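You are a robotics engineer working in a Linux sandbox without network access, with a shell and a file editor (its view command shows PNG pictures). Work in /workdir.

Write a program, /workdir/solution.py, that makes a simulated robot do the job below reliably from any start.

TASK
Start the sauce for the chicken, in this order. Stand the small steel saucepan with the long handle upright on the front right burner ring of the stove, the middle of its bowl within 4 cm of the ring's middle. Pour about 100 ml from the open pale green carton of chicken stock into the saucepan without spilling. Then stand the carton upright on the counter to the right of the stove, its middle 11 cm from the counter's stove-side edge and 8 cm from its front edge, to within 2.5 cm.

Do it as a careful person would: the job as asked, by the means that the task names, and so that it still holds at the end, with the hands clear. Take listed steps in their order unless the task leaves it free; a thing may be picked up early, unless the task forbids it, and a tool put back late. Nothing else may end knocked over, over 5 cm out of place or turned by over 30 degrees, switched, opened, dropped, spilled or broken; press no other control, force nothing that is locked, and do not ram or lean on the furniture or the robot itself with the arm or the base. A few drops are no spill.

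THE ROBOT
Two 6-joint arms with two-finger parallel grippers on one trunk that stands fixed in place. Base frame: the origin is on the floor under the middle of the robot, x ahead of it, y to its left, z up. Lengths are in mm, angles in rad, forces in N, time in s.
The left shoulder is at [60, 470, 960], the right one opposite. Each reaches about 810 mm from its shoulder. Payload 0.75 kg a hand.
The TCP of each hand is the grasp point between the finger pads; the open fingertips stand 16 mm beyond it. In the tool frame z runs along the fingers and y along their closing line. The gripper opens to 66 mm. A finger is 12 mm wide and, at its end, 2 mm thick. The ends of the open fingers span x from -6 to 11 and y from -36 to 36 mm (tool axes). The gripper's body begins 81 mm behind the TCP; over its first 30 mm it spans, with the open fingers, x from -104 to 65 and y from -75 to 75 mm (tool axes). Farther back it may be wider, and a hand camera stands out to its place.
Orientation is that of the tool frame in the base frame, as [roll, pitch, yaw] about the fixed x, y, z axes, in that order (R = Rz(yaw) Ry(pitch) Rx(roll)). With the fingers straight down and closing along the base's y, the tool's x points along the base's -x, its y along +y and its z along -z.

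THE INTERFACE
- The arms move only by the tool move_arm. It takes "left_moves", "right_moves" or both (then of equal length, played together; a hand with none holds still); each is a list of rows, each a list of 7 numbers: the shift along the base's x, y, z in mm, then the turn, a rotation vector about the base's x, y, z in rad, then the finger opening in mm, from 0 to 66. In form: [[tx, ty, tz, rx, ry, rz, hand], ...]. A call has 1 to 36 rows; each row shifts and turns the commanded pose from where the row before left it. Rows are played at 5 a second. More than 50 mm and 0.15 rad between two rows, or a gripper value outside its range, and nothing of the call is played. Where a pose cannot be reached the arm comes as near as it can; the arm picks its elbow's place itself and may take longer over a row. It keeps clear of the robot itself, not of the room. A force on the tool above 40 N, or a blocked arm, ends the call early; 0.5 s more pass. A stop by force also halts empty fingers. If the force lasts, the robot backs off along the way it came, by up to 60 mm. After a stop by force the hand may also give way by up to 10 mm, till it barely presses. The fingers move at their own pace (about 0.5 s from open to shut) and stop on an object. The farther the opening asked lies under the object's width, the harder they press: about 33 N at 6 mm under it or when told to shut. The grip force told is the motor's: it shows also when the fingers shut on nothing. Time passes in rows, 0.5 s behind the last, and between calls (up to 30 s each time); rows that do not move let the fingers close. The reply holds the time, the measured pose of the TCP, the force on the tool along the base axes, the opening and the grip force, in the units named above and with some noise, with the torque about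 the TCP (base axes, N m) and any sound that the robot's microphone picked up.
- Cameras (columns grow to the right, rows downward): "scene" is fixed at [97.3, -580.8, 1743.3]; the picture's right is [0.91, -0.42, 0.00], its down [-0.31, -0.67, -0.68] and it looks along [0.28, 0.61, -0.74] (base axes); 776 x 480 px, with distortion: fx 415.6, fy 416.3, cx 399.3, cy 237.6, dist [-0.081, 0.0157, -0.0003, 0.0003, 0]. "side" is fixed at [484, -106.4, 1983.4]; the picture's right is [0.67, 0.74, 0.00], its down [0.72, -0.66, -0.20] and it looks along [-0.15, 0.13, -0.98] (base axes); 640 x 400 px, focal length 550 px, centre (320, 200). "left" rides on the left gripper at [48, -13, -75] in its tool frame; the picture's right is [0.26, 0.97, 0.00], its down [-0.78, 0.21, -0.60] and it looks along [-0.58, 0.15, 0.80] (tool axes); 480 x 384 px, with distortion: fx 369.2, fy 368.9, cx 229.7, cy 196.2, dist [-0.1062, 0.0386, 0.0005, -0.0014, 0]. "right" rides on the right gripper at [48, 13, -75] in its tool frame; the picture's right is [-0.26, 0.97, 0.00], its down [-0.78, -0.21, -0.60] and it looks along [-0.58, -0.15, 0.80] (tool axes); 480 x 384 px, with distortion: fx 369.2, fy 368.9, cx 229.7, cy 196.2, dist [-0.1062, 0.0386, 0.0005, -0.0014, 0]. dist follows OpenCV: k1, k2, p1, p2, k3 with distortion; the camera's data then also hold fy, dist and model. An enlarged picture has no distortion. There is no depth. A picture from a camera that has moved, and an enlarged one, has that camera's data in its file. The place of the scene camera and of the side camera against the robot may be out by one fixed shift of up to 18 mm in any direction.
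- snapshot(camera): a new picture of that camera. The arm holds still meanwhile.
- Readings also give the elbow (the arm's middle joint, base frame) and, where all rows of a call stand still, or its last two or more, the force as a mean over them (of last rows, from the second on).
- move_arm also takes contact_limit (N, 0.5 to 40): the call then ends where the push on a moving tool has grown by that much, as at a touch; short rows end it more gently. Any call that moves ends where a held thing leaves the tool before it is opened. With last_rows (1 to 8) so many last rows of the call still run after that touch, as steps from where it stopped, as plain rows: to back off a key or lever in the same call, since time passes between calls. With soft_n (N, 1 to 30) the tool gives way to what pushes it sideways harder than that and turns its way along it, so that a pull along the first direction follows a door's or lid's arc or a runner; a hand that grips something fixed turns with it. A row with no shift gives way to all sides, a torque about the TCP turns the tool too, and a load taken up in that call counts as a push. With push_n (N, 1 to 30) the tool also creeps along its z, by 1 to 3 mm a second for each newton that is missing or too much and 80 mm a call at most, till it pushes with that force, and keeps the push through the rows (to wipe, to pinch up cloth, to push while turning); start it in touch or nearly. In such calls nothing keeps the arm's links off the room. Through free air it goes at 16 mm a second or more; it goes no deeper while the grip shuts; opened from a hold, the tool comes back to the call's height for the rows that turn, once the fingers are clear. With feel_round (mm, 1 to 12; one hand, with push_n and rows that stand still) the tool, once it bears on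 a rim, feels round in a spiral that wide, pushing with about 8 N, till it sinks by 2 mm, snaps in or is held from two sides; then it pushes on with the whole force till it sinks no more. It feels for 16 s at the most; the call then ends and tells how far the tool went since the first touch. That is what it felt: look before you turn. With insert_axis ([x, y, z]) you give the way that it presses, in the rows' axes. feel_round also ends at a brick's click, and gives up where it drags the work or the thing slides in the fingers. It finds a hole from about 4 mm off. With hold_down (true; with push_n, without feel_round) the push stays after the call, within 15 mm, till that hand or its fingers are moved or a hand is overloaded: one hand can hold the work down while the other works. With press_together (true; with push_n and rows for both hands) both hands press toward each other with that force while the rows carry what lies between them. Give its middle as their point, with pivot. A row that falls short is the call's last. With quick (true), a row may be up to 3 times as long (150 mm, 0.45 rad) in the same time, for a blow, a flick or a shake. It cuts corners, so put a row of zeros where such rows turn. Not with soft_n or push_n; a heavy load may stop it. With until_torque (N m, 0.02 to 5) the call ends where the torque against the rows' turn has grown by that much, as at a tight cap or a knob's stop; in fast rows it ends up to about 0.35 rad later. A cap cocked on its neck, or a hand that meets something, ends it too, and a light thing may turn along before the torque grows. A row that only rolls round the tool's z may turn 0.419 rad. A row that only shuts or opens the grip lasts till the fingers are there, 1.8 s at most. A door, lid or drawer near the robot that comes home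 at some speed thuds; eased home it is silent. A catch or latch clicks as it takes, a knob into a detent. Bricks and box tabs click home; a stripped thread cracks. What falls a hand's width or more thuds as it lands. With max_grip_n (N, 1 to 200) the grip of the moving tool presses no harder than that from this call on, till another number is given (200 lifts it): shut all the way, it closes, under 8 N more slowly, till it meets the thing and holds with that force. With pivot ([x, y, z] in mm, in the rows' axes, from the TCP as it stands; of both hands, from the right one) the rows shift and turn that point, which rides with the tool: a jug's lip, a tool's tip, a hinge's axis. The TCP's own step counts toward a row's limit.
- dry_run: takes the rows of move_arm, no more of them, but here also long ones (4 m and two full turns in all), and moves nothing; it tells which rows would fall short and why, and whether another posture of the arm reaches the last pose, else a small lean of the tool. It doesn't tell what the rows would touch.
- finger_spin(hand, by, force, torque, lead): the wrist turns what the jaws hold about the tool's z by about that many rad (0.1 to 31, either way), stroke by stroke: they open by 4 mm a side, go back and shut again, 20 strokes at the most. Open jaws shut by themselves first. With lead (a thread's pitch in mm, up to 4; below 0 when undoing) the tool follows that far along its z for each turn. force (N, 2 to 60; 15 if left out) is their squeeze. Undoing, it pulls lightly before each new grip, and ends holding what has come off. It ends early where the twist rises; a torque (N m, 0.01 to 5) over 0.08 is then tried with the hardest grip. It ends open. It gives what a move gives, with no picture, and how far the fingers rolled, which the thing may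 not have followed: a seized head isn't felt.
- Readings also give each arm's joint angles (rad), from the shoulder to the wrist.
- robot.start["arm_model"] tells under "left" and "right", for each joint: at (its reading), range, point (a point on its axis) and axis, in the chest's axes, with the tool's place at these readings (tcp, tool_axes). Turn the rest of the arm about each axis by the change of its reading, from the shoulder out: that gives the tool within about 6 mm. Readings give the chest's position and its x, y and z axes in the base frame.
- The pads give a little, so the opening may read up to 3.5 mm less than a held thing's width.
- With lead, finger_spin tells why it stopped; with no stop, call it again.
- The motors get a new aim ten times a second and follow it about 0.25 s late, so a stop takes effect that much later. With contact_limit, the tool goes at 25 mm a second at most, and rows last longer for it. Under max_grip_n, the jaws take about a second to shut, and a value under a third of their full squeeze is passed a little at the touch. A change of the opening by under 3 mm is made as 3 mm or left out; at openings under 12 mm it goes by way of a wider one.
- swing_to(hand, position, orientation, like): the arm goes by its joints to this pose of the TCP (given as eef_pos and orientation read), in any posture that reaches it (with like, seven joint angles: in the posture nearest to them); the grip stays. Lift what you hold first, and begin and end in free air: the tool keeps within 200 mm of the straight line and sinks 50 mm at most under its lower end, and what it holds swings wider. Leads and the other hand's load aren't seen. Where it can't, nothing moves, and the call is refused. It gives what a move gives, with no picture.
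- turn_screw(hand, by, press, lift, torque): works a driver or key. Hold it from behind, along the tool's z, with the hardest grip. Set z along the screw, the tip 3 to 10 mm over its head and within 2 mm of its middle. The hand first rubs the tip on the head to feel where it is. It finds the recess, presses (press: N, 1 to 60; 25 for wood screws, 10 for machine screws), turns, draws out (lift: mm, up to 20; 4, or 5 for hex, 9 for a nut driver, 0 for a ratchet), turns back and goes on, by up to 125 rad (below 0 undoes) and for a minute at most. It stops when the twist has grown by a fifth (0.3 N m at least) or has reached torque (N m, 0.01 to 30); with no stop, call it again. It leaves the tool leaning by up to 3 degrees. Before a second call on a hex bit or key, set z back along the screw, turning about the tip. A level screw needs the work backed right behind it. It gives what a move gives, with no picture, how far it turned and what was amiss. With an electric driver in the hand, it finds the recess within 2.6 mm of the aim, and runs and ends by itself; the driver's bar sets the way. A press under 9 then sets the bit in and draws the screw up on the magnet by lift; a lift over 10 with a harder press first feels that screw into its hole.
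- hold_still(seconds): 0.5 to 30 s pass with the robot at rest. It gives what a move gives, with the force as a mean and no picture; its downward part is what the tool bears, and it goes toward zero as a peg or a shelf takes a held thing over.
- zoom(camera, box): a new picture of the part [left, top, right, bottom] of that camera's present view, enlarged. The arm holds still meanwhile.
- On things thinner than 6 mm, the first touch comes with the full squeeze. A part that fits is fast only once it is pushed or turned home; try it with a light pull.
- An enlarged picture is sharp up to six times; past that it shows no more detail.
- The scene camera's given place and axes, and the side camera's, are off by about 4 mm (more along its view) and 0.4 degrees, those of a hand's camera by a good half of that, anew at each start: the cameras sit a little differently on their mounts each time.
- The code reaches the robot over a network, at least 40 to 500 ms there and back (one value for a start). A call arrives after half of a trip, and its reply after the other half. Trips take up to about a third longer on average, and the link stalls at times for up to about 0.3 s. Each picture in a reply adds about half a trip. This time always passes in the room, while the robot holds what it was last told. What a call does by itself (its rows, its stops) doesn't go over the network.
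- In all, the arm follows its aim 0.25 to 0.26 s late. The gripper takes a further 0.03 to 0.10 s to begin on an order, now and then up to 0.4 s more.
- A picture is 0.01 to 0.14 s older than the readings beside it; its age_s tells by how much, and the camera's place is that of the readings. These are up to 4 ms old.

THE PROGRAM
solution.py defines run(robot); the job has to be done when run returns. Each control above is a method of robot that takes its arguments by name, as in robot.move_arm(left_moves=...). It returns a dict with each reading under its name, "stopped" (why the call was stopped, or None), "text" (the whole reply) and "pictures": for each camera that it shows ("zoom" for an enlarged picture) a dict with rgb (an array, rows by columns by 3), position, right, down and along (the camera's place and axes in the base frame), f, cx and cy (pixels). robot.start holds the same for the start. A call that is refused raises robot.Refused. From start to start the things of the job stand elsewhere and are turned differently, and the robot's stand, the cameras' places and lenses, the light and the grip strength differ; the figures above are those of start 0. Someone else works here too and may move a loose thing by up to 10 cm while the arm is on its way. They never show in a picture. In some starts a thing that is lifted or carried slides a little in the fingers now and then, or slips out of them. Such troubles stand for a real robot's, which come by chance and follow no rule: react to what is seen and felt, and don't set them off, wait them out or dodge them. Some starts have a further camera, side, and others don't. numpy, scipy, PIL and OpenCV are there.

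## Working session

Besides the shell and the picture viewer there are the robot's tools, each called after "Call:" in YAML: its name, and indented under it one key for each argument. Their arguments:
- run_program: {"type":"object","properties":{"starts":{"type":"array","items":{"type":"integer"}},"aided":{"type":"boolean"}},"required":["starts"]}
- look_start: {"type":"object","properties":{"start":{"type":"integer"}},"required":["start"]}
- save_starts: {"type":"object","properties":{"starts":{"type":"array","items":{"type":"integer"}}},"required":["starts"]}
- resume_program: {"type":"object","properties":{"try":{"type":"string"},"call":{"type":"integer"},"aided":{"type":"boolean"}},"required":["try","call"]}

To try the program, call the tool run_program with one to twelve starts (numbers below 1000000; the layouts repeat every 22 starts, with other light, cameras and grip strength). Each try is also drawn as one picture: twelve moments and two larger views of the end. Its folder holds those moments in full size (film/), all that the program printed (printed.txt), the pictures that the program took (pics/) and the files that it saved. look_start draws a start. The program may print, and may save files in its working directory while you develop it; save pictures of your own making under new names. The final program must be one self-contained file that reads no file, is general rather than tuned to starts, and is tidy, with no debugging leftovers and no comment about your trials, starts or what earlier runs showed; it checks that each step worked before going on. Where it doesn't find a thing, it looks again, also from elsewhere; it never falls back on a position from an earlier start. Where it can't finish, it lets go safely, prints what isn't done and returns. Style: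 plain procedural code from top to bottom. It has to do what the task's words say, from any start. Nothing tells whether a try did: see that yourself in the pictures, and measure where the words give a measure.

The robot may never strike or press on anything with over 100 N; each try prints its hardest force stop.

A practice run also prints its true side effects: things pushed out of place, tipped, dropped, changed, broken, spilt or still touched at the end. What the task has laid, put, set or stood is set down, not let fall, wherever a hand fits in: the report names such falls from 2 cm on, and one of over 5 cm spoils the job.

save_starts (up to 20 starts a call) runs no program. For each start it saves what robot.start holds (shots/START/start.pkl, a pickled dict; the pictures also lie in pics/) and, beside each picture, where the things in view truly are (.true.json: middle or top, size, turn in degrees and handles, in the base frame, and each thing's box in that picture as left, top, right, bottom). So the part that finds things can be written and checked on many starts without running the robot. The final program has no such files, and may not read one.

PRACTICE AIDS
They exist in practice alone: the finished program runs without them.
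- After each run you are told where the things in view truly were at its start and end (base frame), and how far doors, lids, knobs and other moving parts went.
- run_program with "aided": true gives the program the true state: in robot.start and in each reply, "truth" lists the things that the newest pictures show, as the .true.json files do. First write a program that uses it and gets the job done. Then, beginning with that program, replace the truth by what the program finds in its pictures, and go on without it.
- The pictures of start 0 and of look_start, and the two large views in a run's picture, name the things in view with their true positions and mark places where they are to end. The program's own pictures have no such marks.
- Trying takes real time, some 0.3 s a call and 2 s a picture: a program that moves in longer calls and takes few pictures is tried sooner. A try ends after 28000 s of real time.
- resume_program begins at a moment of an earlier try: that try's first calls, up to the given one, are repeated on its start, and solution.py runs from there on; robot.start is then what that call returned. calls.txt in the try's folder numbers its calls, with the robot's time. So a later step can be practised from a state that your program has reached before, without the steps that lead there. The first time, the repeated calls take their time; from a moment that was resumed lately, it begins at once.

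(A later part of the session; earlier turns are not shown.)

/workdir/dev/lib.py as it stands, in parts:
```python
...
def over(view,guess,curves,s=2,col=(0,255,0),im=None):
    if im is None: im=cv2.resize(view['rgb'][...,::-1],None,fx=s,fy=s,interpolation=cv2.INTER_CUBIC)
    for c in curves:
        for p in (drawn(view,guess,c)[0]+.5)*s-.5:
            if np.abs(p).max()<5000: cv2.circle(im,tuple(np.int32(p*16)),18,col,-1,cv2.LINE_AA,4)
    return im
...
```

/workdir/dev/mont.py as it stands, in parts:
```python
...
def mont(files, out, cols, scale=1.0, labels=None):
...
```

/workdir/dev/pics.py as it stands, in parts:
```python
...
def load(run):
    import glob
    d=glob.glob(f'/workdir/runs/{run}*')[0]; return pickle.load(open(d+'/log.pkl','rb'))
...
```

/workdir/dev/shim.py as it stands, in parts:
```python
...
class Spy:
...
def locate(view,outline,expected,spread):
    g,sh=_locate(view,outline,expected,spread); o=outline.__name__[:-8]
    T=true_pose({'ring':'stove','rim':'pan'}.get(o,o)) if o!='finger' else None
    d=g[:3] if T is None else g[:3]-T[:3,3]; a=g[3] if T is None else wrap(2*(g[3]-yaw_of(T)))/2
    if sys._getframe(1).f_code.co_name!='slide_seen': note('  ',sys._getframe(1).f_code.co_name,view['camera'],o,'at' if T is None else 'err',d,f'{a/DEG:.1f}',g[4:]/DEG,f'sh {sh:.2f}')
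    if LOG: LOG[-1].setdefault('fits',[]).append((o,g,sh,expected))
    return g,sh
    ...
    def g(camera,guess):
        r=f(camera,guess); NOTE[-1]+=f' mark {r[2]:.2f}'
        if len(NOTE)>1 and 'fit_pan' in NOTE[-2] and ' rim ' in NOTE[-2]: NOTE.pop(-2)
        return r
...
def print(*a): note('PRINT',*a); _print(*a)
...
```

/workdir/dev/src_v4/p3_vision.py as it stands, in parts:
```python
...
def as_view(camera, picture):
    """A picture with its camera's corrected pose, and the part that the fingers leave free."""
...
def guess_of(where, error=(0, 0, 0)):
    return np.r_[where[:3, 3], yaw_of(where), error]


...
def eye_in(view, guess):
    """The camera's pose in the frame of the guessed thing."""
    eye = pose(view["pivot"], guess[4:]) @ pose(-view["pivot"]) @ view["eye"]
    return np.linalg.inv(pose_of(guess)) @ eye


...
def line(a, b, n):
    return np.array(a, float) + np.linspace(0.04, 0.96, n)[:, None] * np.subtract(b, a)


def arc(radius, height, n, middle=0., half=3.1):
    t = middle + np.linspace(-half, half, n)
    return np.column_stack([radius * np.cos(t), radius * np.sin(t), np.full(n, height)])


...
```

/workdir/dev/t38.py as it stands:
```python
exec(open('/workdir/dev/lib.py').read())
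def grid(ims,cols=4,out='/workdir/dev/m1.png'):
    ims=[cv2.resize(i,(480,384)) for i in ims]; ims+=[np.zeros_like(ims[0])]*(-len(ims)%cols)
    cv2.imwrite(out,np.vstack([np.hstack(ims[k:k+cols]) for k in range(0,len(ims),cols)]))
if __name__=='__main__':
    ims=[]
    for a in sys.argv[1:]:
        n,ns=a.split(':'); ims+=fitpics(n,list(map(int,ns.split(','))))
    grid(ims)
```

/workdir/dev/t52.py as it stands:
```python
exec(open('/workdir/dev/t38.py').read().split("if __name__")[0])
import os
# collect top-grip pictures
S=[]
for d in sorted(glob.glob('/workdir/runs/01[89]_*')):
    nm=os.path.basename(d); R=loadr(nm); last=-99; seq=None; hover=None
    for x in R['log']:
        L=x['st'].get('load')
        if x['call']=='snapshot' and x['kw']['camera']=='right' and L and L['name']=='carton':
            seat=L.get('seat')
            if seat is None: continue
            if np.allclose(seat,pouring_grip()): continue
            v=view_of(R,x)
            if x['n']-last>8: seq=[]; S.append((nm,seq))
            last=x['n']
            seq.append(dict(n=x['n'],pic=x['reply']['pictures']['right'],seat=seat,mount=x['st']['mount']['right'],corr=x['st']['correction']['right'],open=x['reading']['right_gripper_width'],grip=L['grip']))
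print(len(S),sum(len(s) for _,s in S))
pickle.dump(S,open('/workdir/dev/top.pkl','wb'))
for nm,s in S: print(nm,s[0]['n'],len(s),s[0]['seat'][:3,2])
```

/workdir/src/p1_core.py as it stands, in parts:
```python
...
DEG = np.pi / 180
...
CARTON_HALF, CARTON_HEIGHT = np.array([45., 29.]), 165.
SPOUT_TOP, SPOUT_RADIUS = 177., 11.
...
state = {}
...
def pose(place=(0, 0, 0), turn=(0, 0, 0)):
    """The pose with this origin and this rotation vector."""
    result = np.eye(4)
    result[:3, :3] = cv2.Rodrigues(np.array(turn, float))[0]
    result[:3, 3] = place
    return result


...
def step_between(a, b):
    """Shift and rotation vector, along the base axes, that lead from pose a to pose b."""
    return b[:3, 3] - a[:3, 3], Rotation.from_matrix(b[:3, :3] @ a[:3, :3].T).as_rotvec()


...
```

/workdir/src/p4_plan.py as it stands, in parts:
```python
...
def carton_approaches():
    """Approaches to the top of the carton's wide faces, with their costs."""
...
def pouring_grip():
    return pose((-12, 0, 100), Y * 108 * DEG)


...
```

```bash
cd /workdir && export OMP_NUM_THREADS=1 && python3 - <<'EOF'
s=open('dev/t52.py').read()
s=s.replace("if seat is None: continue","if seat is None: seat=min([a[-1] for _,a in carton_approaches()]+[pouring_grip()],key=lambda p:np.linalg.norm(step_between(p,L['grip'])[1])*100+abs(p[0,3]-L['grip'][0,3]))")
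open('dev/t52.py','w').write(s)
EOF
python3 dev/t52.py | head -20
cat > dev/t53.py <<'EOF'
exec(open('/workdir/dev/t38.py').read().split("if __name__")[0])
S=pickle.load(open('/workdir/dev/top.pkl','rb'))
def hv(e):
    state.update(mount={'right':e['mount']},correction={'right':e['corr']},reading={'right_gripper_width':e['open']})
    p=dict(e['pic'],rgb=cv2.imdecode(e['pic']['rgb'],1)); v=as_view('right',p)
    return dict(v,eye=e['seat']@e['mount']@e['corr'],pivot=e['seat'][:3,3])
def tag(im,t):
    im=np.ascontiguousarray(im); cv2.putText(im,t,(3,18),0,.7,(0,0,255),2); return im
if __name__=='__main__':
    ims=[]
    for nm,s in S:
        for e in (s[0],s[-1]):
            v=hv(e); ims.append(cv2.resize(tag(v['rgb'][...,::-1],f"{nm[1:3]}_{nm[-2:]}:{e['n']} p{np.degrees(np.arcsin(-e['seat'][2,2])):.0f}"),(240,192),interpolation=cv2.INTER_AREA))
    mont(ims,'/workdir/dev/m1.png',8)
EOF
python3 dev/t53.py
```

```text
30 282
018_start46 114 11 [ 0.42  0.   -0.91]
018_start48 96 11 [ 0.42  0.   -0.91]
018_start49 130 11 [ 0.17  0.   -0.98]
018_start51 81 11 [ 0.42  0.   -0.91]
018_start51 384 8 [ 0.64  0.   -0.77]
018_start55 83 11 [ 0.42  0.   -0.91]
018_start56 87 11 [ 0.42  0.   -0.91]
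018_start57 94 11 [ 0.17  0.   -0.98]
018_start60 111 11 [ 0.42  0.   -0.91]
018_start61 103 11 [ 0.42  0.   -0.91]
018_start62 104 11 [ 0.71  0.   -0.71]
018_start63 84 11 [ 0.42  0.   -0.91]
018_start65 100 11 [ 0.42  0.   -0.91]
019_start46 97 10 [ 0.42  0.   -0.91]
019_start46 402 3 [ 0.64  0.   -0.77]
019_start46 449 4 [ 0.64  0.   -0.77]
019_start46 491 8 [ 0.64  0.   -0.77]
019_start49 90 7 [ 0.17  0.   -0.98]
019_start49 138 7 [ 0.64  0.   -0.77]
```

View /workdir/dev/m1.png

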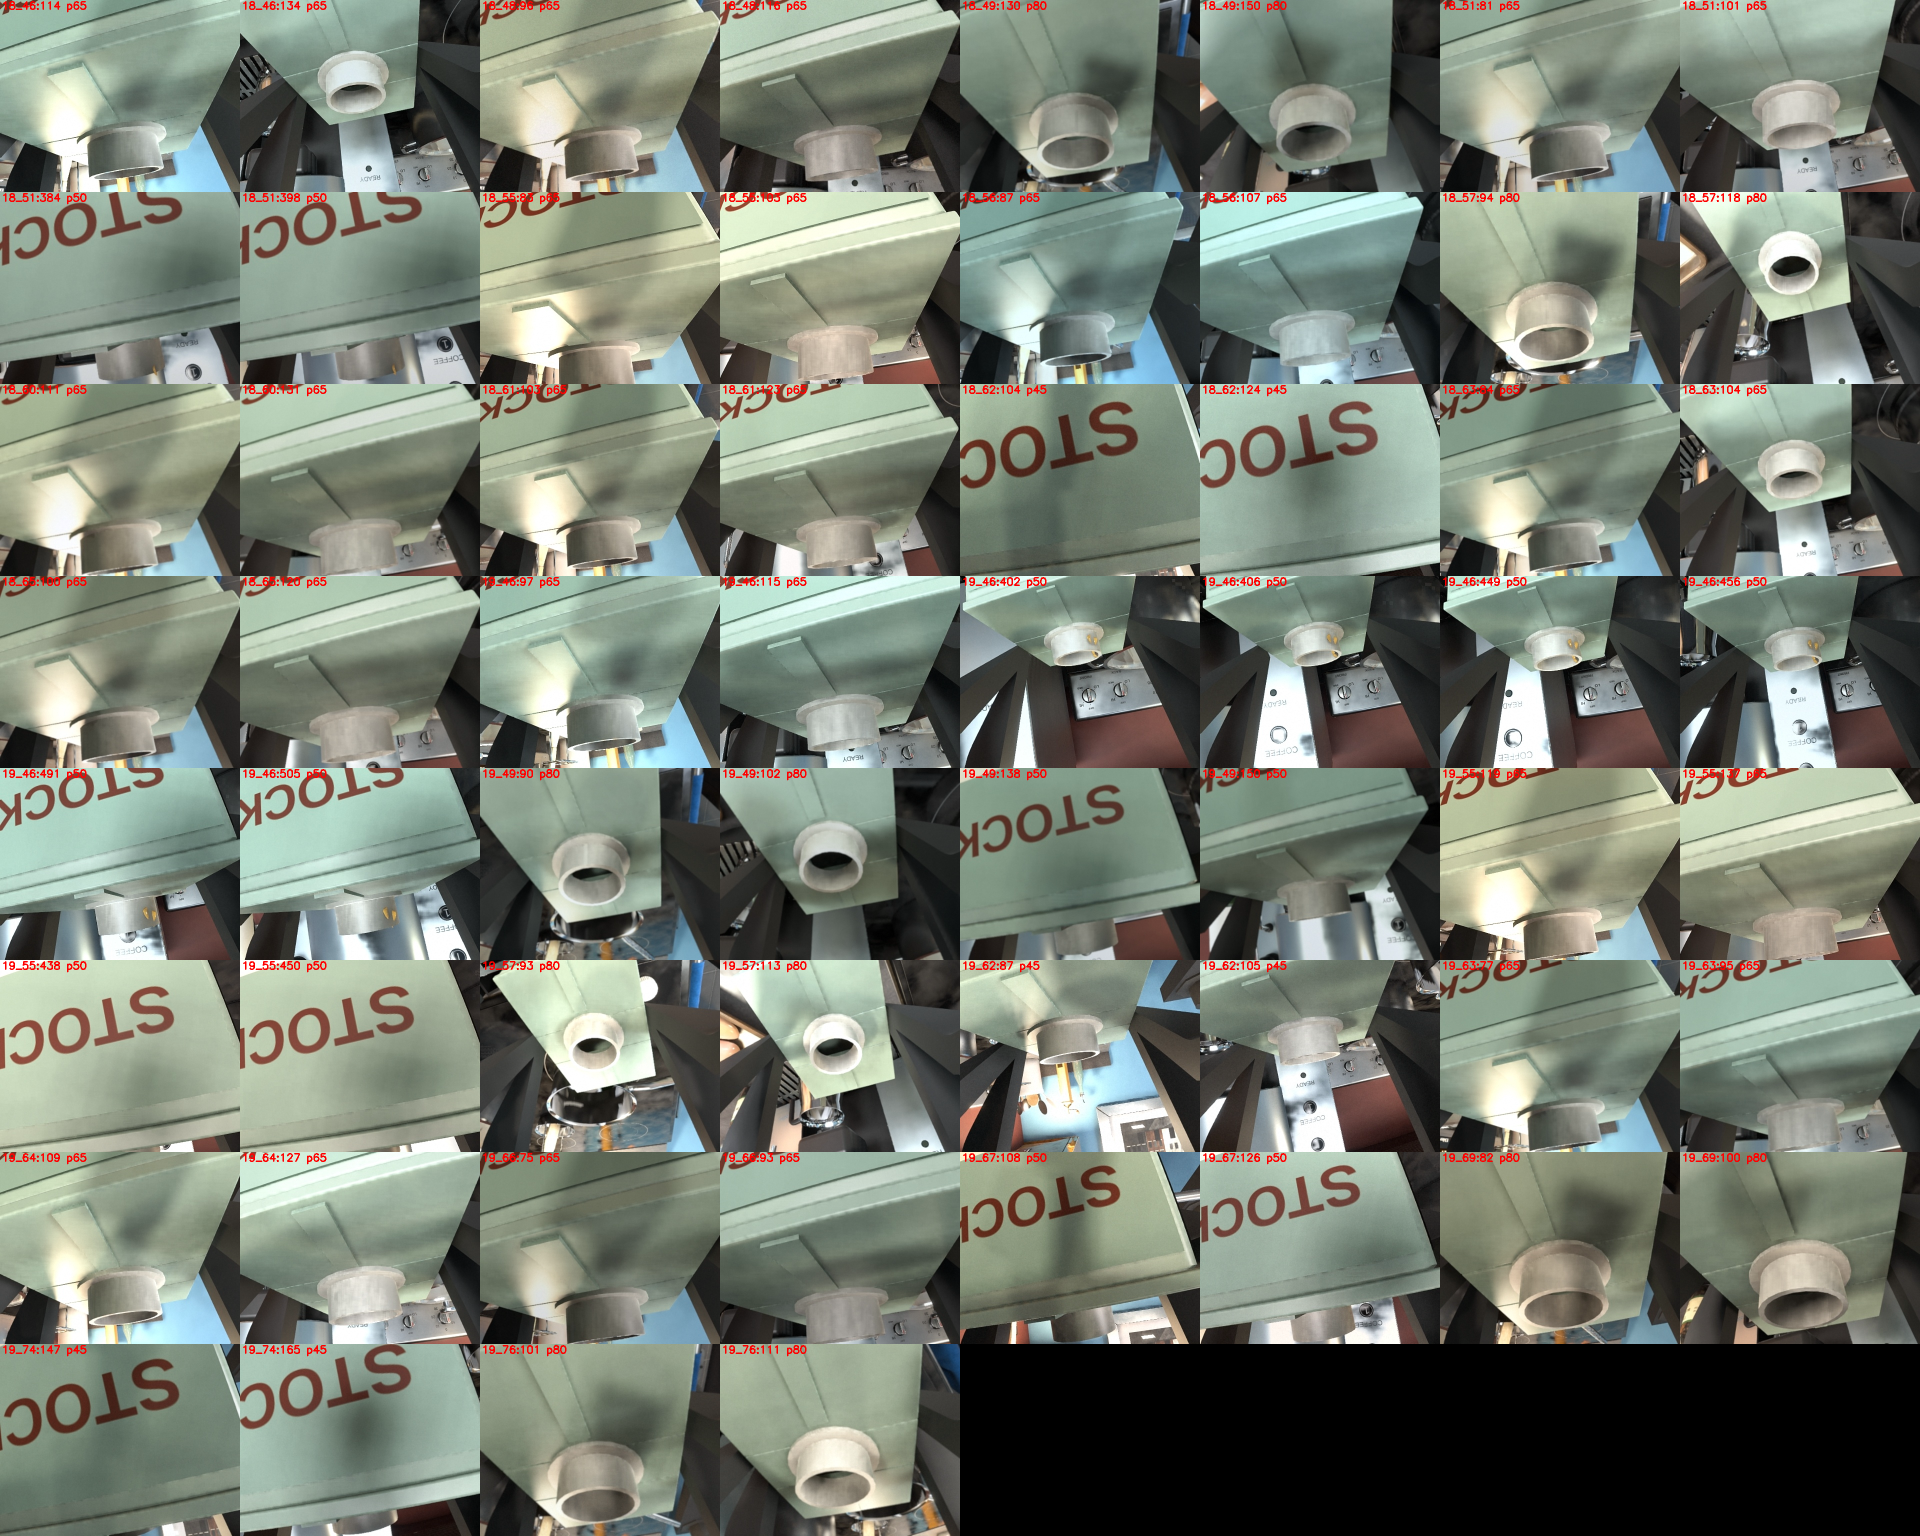

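```bash
cd /workdir && export OMP_NUM_THREADS=1 && cat > dev/t54.py <<'EOF'
exec(open('/workdir/dev/t53.py').read().rsplit("if __name__",1)[0])
P=dict(r=13.6,fl=18.,fz=167.)
def top_outline(eye):
    corners = [(x, y, CARTON_HEIGHT) for x, y in CARTON_HALF * [(-1, 1), (1, 1), (1, -1), (-1, -1)]]
    toward = np.arctan2(eye[1], eye[0])
    sides = arc(P['r'], 0, 2, toward, np.arccos(P['r'] / max(np.hypot(*eye[:2]), P['r'])))
    return ([line(a, b, 24) for a, b in zip(corners, corners[1:])]
            + [line(p + Z * (P['fz']+1), p + Z * SPOUT_TOP, 10) for p in sides]
            + [arc(P['r'], SPOUT_TOP, 40), arc(P['fl'], P['fz'], 30, toward, 1.8)])
def pick(nm,n): return [e for a,s in S if a==nm for e in s if e['n']==n][0]
if __name__=='__main__':
    ims=[]
    for nm,n,z in (('019_start49',90,-16),('019_start46',406,-41),('019_start57',93,-34),('019_start62',87,-34),('019_start64',109,0),('018_start63',104,-25)):
        v=hv(pick(nm,n)); g,sh=locate(v,carton_outline,guess_of(pose(z*Z)),[3,1.5,5,0.04,.01,.04,.01])
        g2,sh2=locate(v,top_outline,guess_of(pose(z*Z)),[3,1.5,5,0.04,.01,.04,.01])
        print(nm,g[:3],g[3:]/DEG,sh,g2[:3],g2[3:]/DEG,sh2)
        im=over(v,g,top_outline(eye_in(v,g)[:3,3]),s=1.3); im=over(v,g2,top_outline(eye_in(v,g2)[:3,3]),s=1.3,col=(0,0,255),im=im); ims.append(im)
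    mont(ims,'/workdir/dev/m1.png',3)
EOF
python3 dev/t54.py
```

```text
019_start49 [  1.27   0.23 -15.95] [ 0.41 -0.28  0.43 -0.02] 0.8377659574468085 [  5.64  -0.97 -19.2 ] [-0.35  0.24  1.78  0.01] 0.6538461538461539
019_start46 [  8.44   2.56 -40.47] [-0.16 -0.67 -1.63  0.04] 0.6781914893617021 [  8.99  -0.8  -40.51] [ 0.41 -0.22 -1.86 -0.03] 0.47794117647058826
019_start57 [ 10.02   1.62 -34.87] [ 3.22 -0.51 -0.56 -0.19] 0.7313829787234042 [  4.01   2.04 -32.86] [ 3.99 -0.55  2.22 -0.22] 0.42962962962962964
019_start62 [  0.2    0.31 -33.57] [-0.21  0.31  1.18  0.03] 0.30487804878048774 [  9.75  -1.1  -34.81] [ 0.33 -0.37  0.05 -0.05] 0.6129032258064516
019_start64 [ 8.01  0.93 -2.66] [-1.49 -0.15  2.29  0.1 ] 0.33536585365853655 [ 6.79 -0.21 -2.91] [ 1.25  0.35  1.02 -0.08] 0.5271317829457365
018_start63 [  5.3    0.42 -32.  ] [0.36 0.73 3.75 0.01] 0.9042553191489361 [  4.55  -0.22 -31.95] [ 0.04 -0.42  3.66 -0.02] 0.45255474452554745
```

View /workdir/dev/m1.png

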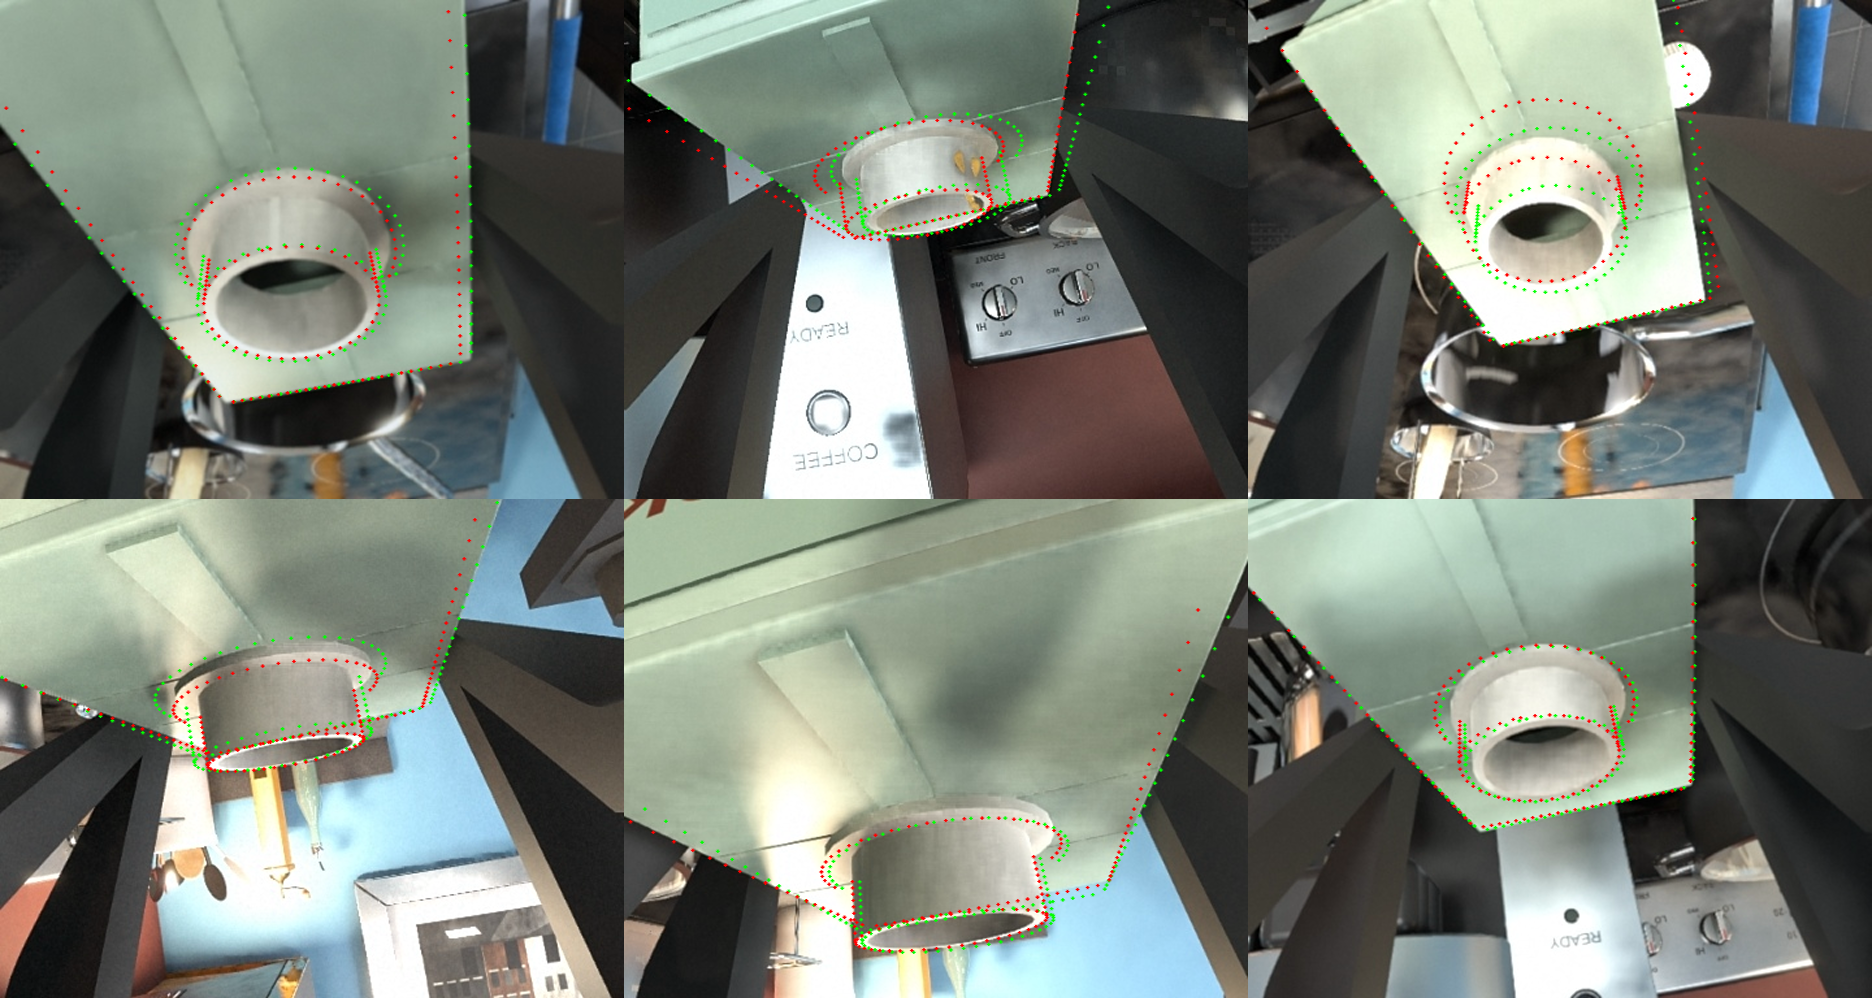

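```bash
cd /workdir && export OMP_NUM_THREADS=1 && cat > dev/t55.py <<'EOF'
exec(open('/workdir/dev/t54.py').read().rsplit("if __name__",1)[0])
cases=(('019_start49',90,-16),('019_start46',406,-41),('019_start57',93,-34),('019_start62',87,-34),('019_start64',109,0),('018_start63',104,-32))
V=[(hv(pick(nm,n)),z) for nm,n,z in cases]
for r,fl,fz in ((12,15,165),(12,15,166.5),(12,16,165),(12.5,15.5,165),(12.5,16,165),(11.5,15,165),(11.5,14.5,165),(12.5,16.5,166)):
    P.update(r=r,fl=fl,fz=fz); o=[locate(v,top_outline,guess_of(pose(z*Z+4*X)),[5,1.5,5,0.04,.01,.04,.01]) for v,z in V]
    print(r,fl,fz,np.array([s for g,s in o]),np.array([g[2] for g,s in o]),np.array([g[0] for g,s in o]))
EOF
time python3 dev/t55.py
```

```text
12 15 165 [0.66 0.7  0.55 0.69 0.55 0.67] [-15.47 -41.46 -37.5  -33.22  -2.45 -30.33] [-0.26 11.8  11.49  0.47  3.24  2.01]
12 15 166.5 [0.59 0.69 0.58 0.74 0.56 0.69] [-16.43 -43.24 -37.14 -33.21  -1.6  -30.3 ] [ 2.57 18.59 10.48  0.5  -1.39  0.99]
12 16 165 [0.64 0.68 0.65 0.6  0.55 0.71] [-16.36 -42.53 -38.32 -33.34  -1.72 -31.83] [ 2.19 14.94 12.87  1.86  0.26  4.63]
12.5 15.5 165 [0.75 0.71 0.48 0.58 0.52 0.68] [-15.58 -42.78 -37.94 -33.64  -2.65 -31.61] [ 0.61 15.02 12.27  2.81  4.62  4.03]
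12.5 16 165 [0.9  0.85 0.62 0.73 0.62 0.83] [-15.69 -42.87 -37.8  -33.5   -2.83 -31.84] [ 0.79 15.74 12.78  3.42  5.64  4.77]
11.5 15 165 [0.59 0.72 0.65 0.6  0.51 0.64] [-18.14 -40.79 -37.19 -33.28  -2.62 -31.45] [ 4.43 10.45 11.26  2.13  4.16  3.64]
11.5 14.5 165 [0.61 0.72 0.58 0.56 0.5  0.64] [-17.99 -40.55 -36.39 -34.17  -2.33 -28.4 ] [ 4.23  9.37 10.37  6.88  2.95 -0.68]
12.5 16.5 166 [0.77 0.84 0.6  0.68 0.6  0.71] [-15.79 -43.03 -38.66 -33.88  -2.22 -31.91] [ 0.96 17.14 13.34  5.02  1.99  4.82]
real	0m18.159s
user	0m17.157s
sys	0m1.678s
```

```bash
cd /workdir && export OMP_NUM_THREADS=1 && cat > dev/t56.py <<'EOF'
exec(open('/workdir/dev/t54.py').read().rsplit("if __name__",1)[0])
P.update(r=12.5,fl=16,fz=165)
for nm,s in S:
    o=[locate(hv(e),top_outline,guess_of(pose(-28*Z+5*X)),[5,1.5,10,0.04,.012,.04,.012]) for e in s]
    print(nm[1:3],nm[-2:],s[0]['n'],'p%.0f'%np.degrees(np.arcsin(-s[0]['seat'][2,2])),' '.join(f"{g[2]:.0f}/{sh*100:.0f}" for g,sh in o),flush=True)
EOF
time python3 dev/t56.py
```

```text
18 46 114 p65 2/52 -28/77 -28/76 -28/72 -28/74 -28/81 -28/87 -28/87 -28/89 -27/85 -28/87
18 48 96 p65 0/63 0/63 -0/56 -0/49 0/63 0/68 0/68 0/66 0/70 0/70 0/65
18 49 130 p80 -2/60 -3/66 -5/79 -5/82 -5/80 -5/88 -5/82 -5/85 -5/90 -5/85 -5/81
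18 51 81 p65 1/51 0/51 -2/59 -2/80 -2/65 -2/76 -6/63 -6/77 -10/71 -10/70 -10/73
18 51 384 p50 -8/69 -7/62 -8/68 -7/64 -7/64 -9/68 -7/63 -7/64
18 55 83 p65 4/56 4/56 -26/32 4/57 4/58 -0/63 0/62 -0/59 -0/64 -0/63 -0/60
18 56 87 p65 -0/50 0/65 -0/53 1/55 0/54 1/69 -0/57 1/66 0/67 0/62 0/67
18 57 94 p80 -1/68 -40/72 -40/83 -40/73 -39/78 -39/86 -38/91 -38/93 -38/90 -38/82 -37/76
18 60 111 p65 2/61 2/54 2/46 2/48 2/55 3/58 3/62 3/56 3/56 2/46 2/57
18 61 103 p65 2/66 2/67 2/64 2/64 2/55 2/62 3/49 2/65 2/65 2/66 2/61
18 62 104 p45 -45/23 -41/25 -41/25 -42/27 -41/26 -41/25 -41/26 -41/25 -41/25 -41/25 -41/25
18 63 84 p65 2/68 -33/79 -33/76 -33/84 -33/84 -33/81 -32/83 -32/88 -32/92 -32/85 -32/83
18 65 100 p65 0/53 0/53 0/56 0/57 1/50 1/65 1/56 1/62 1/66 1/60 1/67
19 46 97 p65 0/65 0/75 0/63 -0/60 0/52 0/69 0/76 0/61 0/71 0/67
19 46 402 p50 -43/78 -43/83 -43/85
19 46 449 p50 -40/79 -40/80 -40/86 -40/82
19 46 491 p50 -17/59 -17/60 -17/54 -17/58 -17/59 -4/55 -17/57 -17/59
19 49 90 p80 -16/89 -16/80 -16/80 -16/82 -15/86 -16/83 -22/87
19 49 138 p50 -6/58 -6/59 -6/61 -6/69 -6/67 -12/45 -12/57
19 55 119 p65 1/66 1/58 1/56 1/56 1/51 1/52 1/58 1/61 1/55 1/49
19 55 438 p50 5/85 7/89 7/89 7/89 7/85 7/79 7/88
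19 57 93 p80 -38/63 -38/71 -37/74 -36/89 -36/91 -36/89 -35/82 -35/81 -35/79 -35/77
19 62 87 p45 -34/72 -33/64 -34/72 -33/58 -33/58 -8/49 -8/53 -8/45 -34/69 -34/70
19 63 77 p65 3/63 3/52 3/45 3/44 3/61 3/58 3/48 3/48 3/54 3/41
19 64 109 p65 -3/61 -3/55 -3/50 -2/69 -2/67 -2/76 -3/64 -2/68 -2/55 -2/64
19 66 75 p65 2/64 2/63 2/61 2/49 2/52 2/49 2/57 2/51 2/61 2/62
19 67 108 p50 -6/64 -6/63 -6/62 -6/65 -4/62 -6/59 -6/61 -6/61 -4/60 -6/62
19 69 82 p80 2/67 1/67 2/69 2/72 2/78 2/84 2/82 2/86 2/83 2/86
19 74 147 p45 9/58 9/70 9/66 9/64 0/63 1/60 1/64 1/58 2/71 1/62
19 76 101 p80 2/69 1/67 1/64 -3/77 -3/79 -3/78
real	1m53.847s
user	1m46.628s
sys	0m11.368s
```

```bash
cd /workdir/runs && for d in 017_* 018_* 019_*; do echo "$d: $(grep -A12 'TAKE pan' $d/notes.txt | grep -E 'held \[1[0-9][0-9]|slipped' | sed -E 's/ +bias.*//; s/PRINT Trouble: the pan//; s/ +/ /g' | tr '\n' '|')"; done; grep -A8 "TAKE pan" 019_start74/notes.txt | cut -c1-140;  grep -A6 "TAKE pan" 019_start55/notes.txt | cut -c1-140; grep -A6 "TAKE pan" 018_start55/notes.txt | cut -c1-140
```

```text
017_start44: 56 held [125.5 -0.7 75. ] 10.9|
017_start45: 36 held [126.1 -0.1 85.7] 14.8|38 slipped out of the fingers.|66 held [126. 0.1 86.2] 14.8|113 held [126.8 -0.3 87.2] 14.8|
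017_start50: 32 held [126. -0.4 62.2] 9.9|
017_start52: 36 held [124.1 0.3 66. ] 14.0|
017_start54: 49 held [125.5 1.4 78.7] 13.0|
017_start58: 56 held [124.3 0.4 76.6] 14.5|
017_start59: 70 held [125. 0.7 67.1] 11.7|104 held [123.9 -0.7 65.8] 12.0|
017_start64: 43 held [125.2 -0.8 60.7] 7.6|
018_start46: 55 held [126.5 0.7 71.1] 11.9|
018_start48: 43 held [124.7 0.9 72.7] 13.7|
018_start49: 36 held [123.7 1.7 76.9] 14.4|39 slipped out of the fingers.|67 held [126. 0.5 77.4] 14.2|
018_start51: 37 held [123.9 -1.3 77.8] 11.2|
018_start55: 36 held [123.7 1.2 56.6] 8.2|
018_start56: 34 held [124.2 -0.2 79.8] 11.8|
018_start57: 42 held [124.4 -1.9 81.1] 14.6|
018_start60: 46 held [125.3 1.7 80.2] 13.9|
018_start61: 39 held [124.6 -0.3 68.4] 14.0|
018_start62: 57 held [125.4 -0.5 74.8] 11.3|
018_start63: 38 held [125.2 -0.5 76.2] 11.1|
018_start65: 38 held [124.8 -0.4 75. ] 14.4|
019_start46: 48 held [125.2 0.1 82.8] 14.0|
019_start49: 39 held [124.7 -0.2 75.7] 13.8|
019_start55: 34 held [125.5 -1.1 71.9] 10.2|36 slipped out of the fingers.|61 held [126.7 -1.2 69. ] 9.5|
019_start57: 43 held [126.3 0.1 77.7] 14.6|
019_start62: 40 held [124.5 0.3 79.8] 13.7|
019_start63: 36 held [123.2 -1.2 72.2] 9.9|
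019_start64: 36 held [124. -0. 80.1] 11.2|39 slipped out of the fingers.|66 held [125.9 0.1 74.1] 9.8|
019_start66: 34 held [123.5 -1. 77.4] 11.2|
019_start67: 49 held [125.8 -1.1 84.4] 14.8|
019_start69: 33 held [124.3 1. 71.3] 14.7|
019_start74: 38 held [125.6 1.9 67.4] 14.3|41 slipped out of the fingers.|68 held [124.8 -0.6 68.3] 14.3|69 slipped out of the fingers.|94 held [125.2 -0.6 69.2] 14.6|
019_start76: 50 held [124. 0.1 77.8] 12.5|
22 TAKE pan left cost 0.1 [-0.7  0.  -0.7] [125.    0.  177.6] [-0.7  0.  -0.7] to yaw 110
29    line_up left pan err [-7.2  3.4 -8.5] -1.8 [-3.1  0.6  0.5] sh 0.81
32    line_up left pan err [-10.4   2.8  -9.7] -2.2 [-2.8  0.2  0.7] sh 0.61
38   held [125.6   1.9  67.4] 14.3 bias [-11.3   9.2]
41 STOP stopped in row 4 (left hand): the held thing left the tool; the commanded pose is now the measured one
41 PRINT Trouble: the pan slipped out of the fingers.
48    fit_pan scene pan err [ -2.9 -11.1   4.7] -0.2 [-0.1  0.  -0. ] sh 0.78 mark 1.25
48 FOUND pan [-4.8 55. ] 107 true [-2.4 55.7]
50    fit_carton scene carton err [ 4.2 -1.3 -1.8] -2.8 [-0. -0.  0.] sh 0.67 mark 1.20
--
51 TAKE pan left cost 0.1 [-0.7  0.  -0.7] [125.    0.  177.6] [-0.7  0.  -0.7] to yaw 110
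58    line_up left pan err [-10.6   2.6  -8.4] -2.1 [-3.3  1.1  0.5] sh 0.80
63    line_up left pan err [-13.5   0.8  -9.8] -3.1 [-2.9  1.   0.9] sh 0.72
68   held [124.8  -0.6  68.3] 14.3 bias [-13.3   6.8]
69 STOP stopped in row 4 (left hand): the held thing left the tool; the commanded pose is now the measured one
69 PRINT Trouble: the pan slipped out of the fingers.
76    fit_pan scene pan err [ -2.7 -11.    4.7] -0.3 [-0.1  0.   0. ] sh 0.79 mark 1.29
76 FOUND pan [-9.2 63.7] 108 true [-7.  64.1]
78    fit_carton scene carton err [ 4.3 -1.3 -1.8] -2.9 [-0. -0.  0.] sh 0.69 mark 1.23
--
78 TAKE pan left cost 0.2 [-0.7  0.  -0.7] [125.    0.  177.6] [-0.7  0.  -0.7] to yaw 110
85    line_up left pan err [-11.    3.1  -8.7] -2.1 [-3.2  1.3  0.5] sh 0.82
89    line_up left pan err [-13.5   1.4 -10.2] -3.1 [-2.8  1.2  0.8] sh 0.78
94   held [125.2  -0.6  69.2] 14.6 bias [-13.5   7.2]
118   down from [-8.1 -8.  27.1] to [ -5.6 -11.8  -0.1] tilt 1.5
125    fit_pan scene pan err [-2.4 -8.6  3.8] -0.7 [-0.1  0.  -0. ] sh 0.73 mark 1.07
126    fit_pan scene pan err [-3.1 -9.2  4.2] -0.7 [-0.1  0.   0. ] sh 0.70 mark 1.05
127    fit_pan scene pan err [-42.4 260.9  -0.5] -31.4 [ 0. -0.  0.] sh 0.57 mark 0.74
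128    fit_pan scene pan err [ 0.7 -4.9  1.2] -0.5 [-0. -0. -0.] sh 0.65 mark 0.98
19 TAKE pan left cost 0.1 [-0.7  0.  -0.7] [125.    0.  177.6] [-0.7  0.  -0.7] to yaw 110
23    line_up left pan err [ -4.4 -10.7  -2.5] -0.9 [-4.   0.9  0.5] sh 0.61
28    line_up left pan err [-2.3 -8.8 -6. ] -0.9 [-4.2  0.9  0.5] sh 0.57
34   held [125.5  -1.1  71.9] 10.2 bias [-9.5  3.8]
36 STOP stopped in row 2 (left hand): the held thing left the tool; the commanded pose is now the measured one
36 PRINT Trouble: the pan slipped out of the fingers.
43    fit_pan scene pan err [  4.3 -18.7   4.6] -0.6 [-0.1  0.   0. ] sh 0.71 mark 1.24
--
45 TAKE pan left cost 0.1 [-0.7  0.  -0.7] [125.    0.  177.6] [-0.7  0.  -0.7] to yaw 110
52    line_up left pan err [ -4.1 -12.4  -4. ] -1.9 [-4.7 -0.   0.5] sh 0.70
55    line_up left pan err [-3.2 -9.6 -7.5] -2.0 [-4.8 -0.2  0.5] sh 0.63
61   held [126.7  -1.2  69. ] 9.5 bias [-9.3  2.9]
84   down from [ 0.7 -1.1 30.8] to [ 7.1 -1.4 -5.7] tilt 1.3
91    fit_pan scene pan err [  3.9 -16.5   5. ] -0.7 [-0.1  0.  -0. ] sh 0.68 mark 1.11
92    fit_pan scene pan err [  4.9 -15.1   4.1] -0.6 [-0.1  0.  -0. ] sh 0.68 mark 1.10
19 TAKE pan left cost 0.1 [-0.7  0.  -0.7] [125.    0.  177.6] [-0.7  0.  -0.7] to yaw 110
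23    line_up left pan err [ -0.8 -14.6 -11.3] -1.3 [-4.1 -2.2  0.5] sh 0.64
26    line_up left pan err [ -1.7 -13.1 -17.9] -0.6 [-4.2 -2.1  0.3] sh 0.71
36   held [123.7   1.2  56.6] 8.2 bias [-9.1 -0.5]
59   down from [-1.1 -0.3 31.1] to [ 0.7 -1.8  2. ] tilt 1.9
66    fit_pan scene pan err [  3.5 -17.4   5. ] -0.8 [-0.1  0.  -0. ] sh 0.70 mark 1.13
67    fit_pan scene pan err [  4.  -14.7   3.6] 0.0 [-0.  0.  0.] sh 0.80 mark 1.26
```

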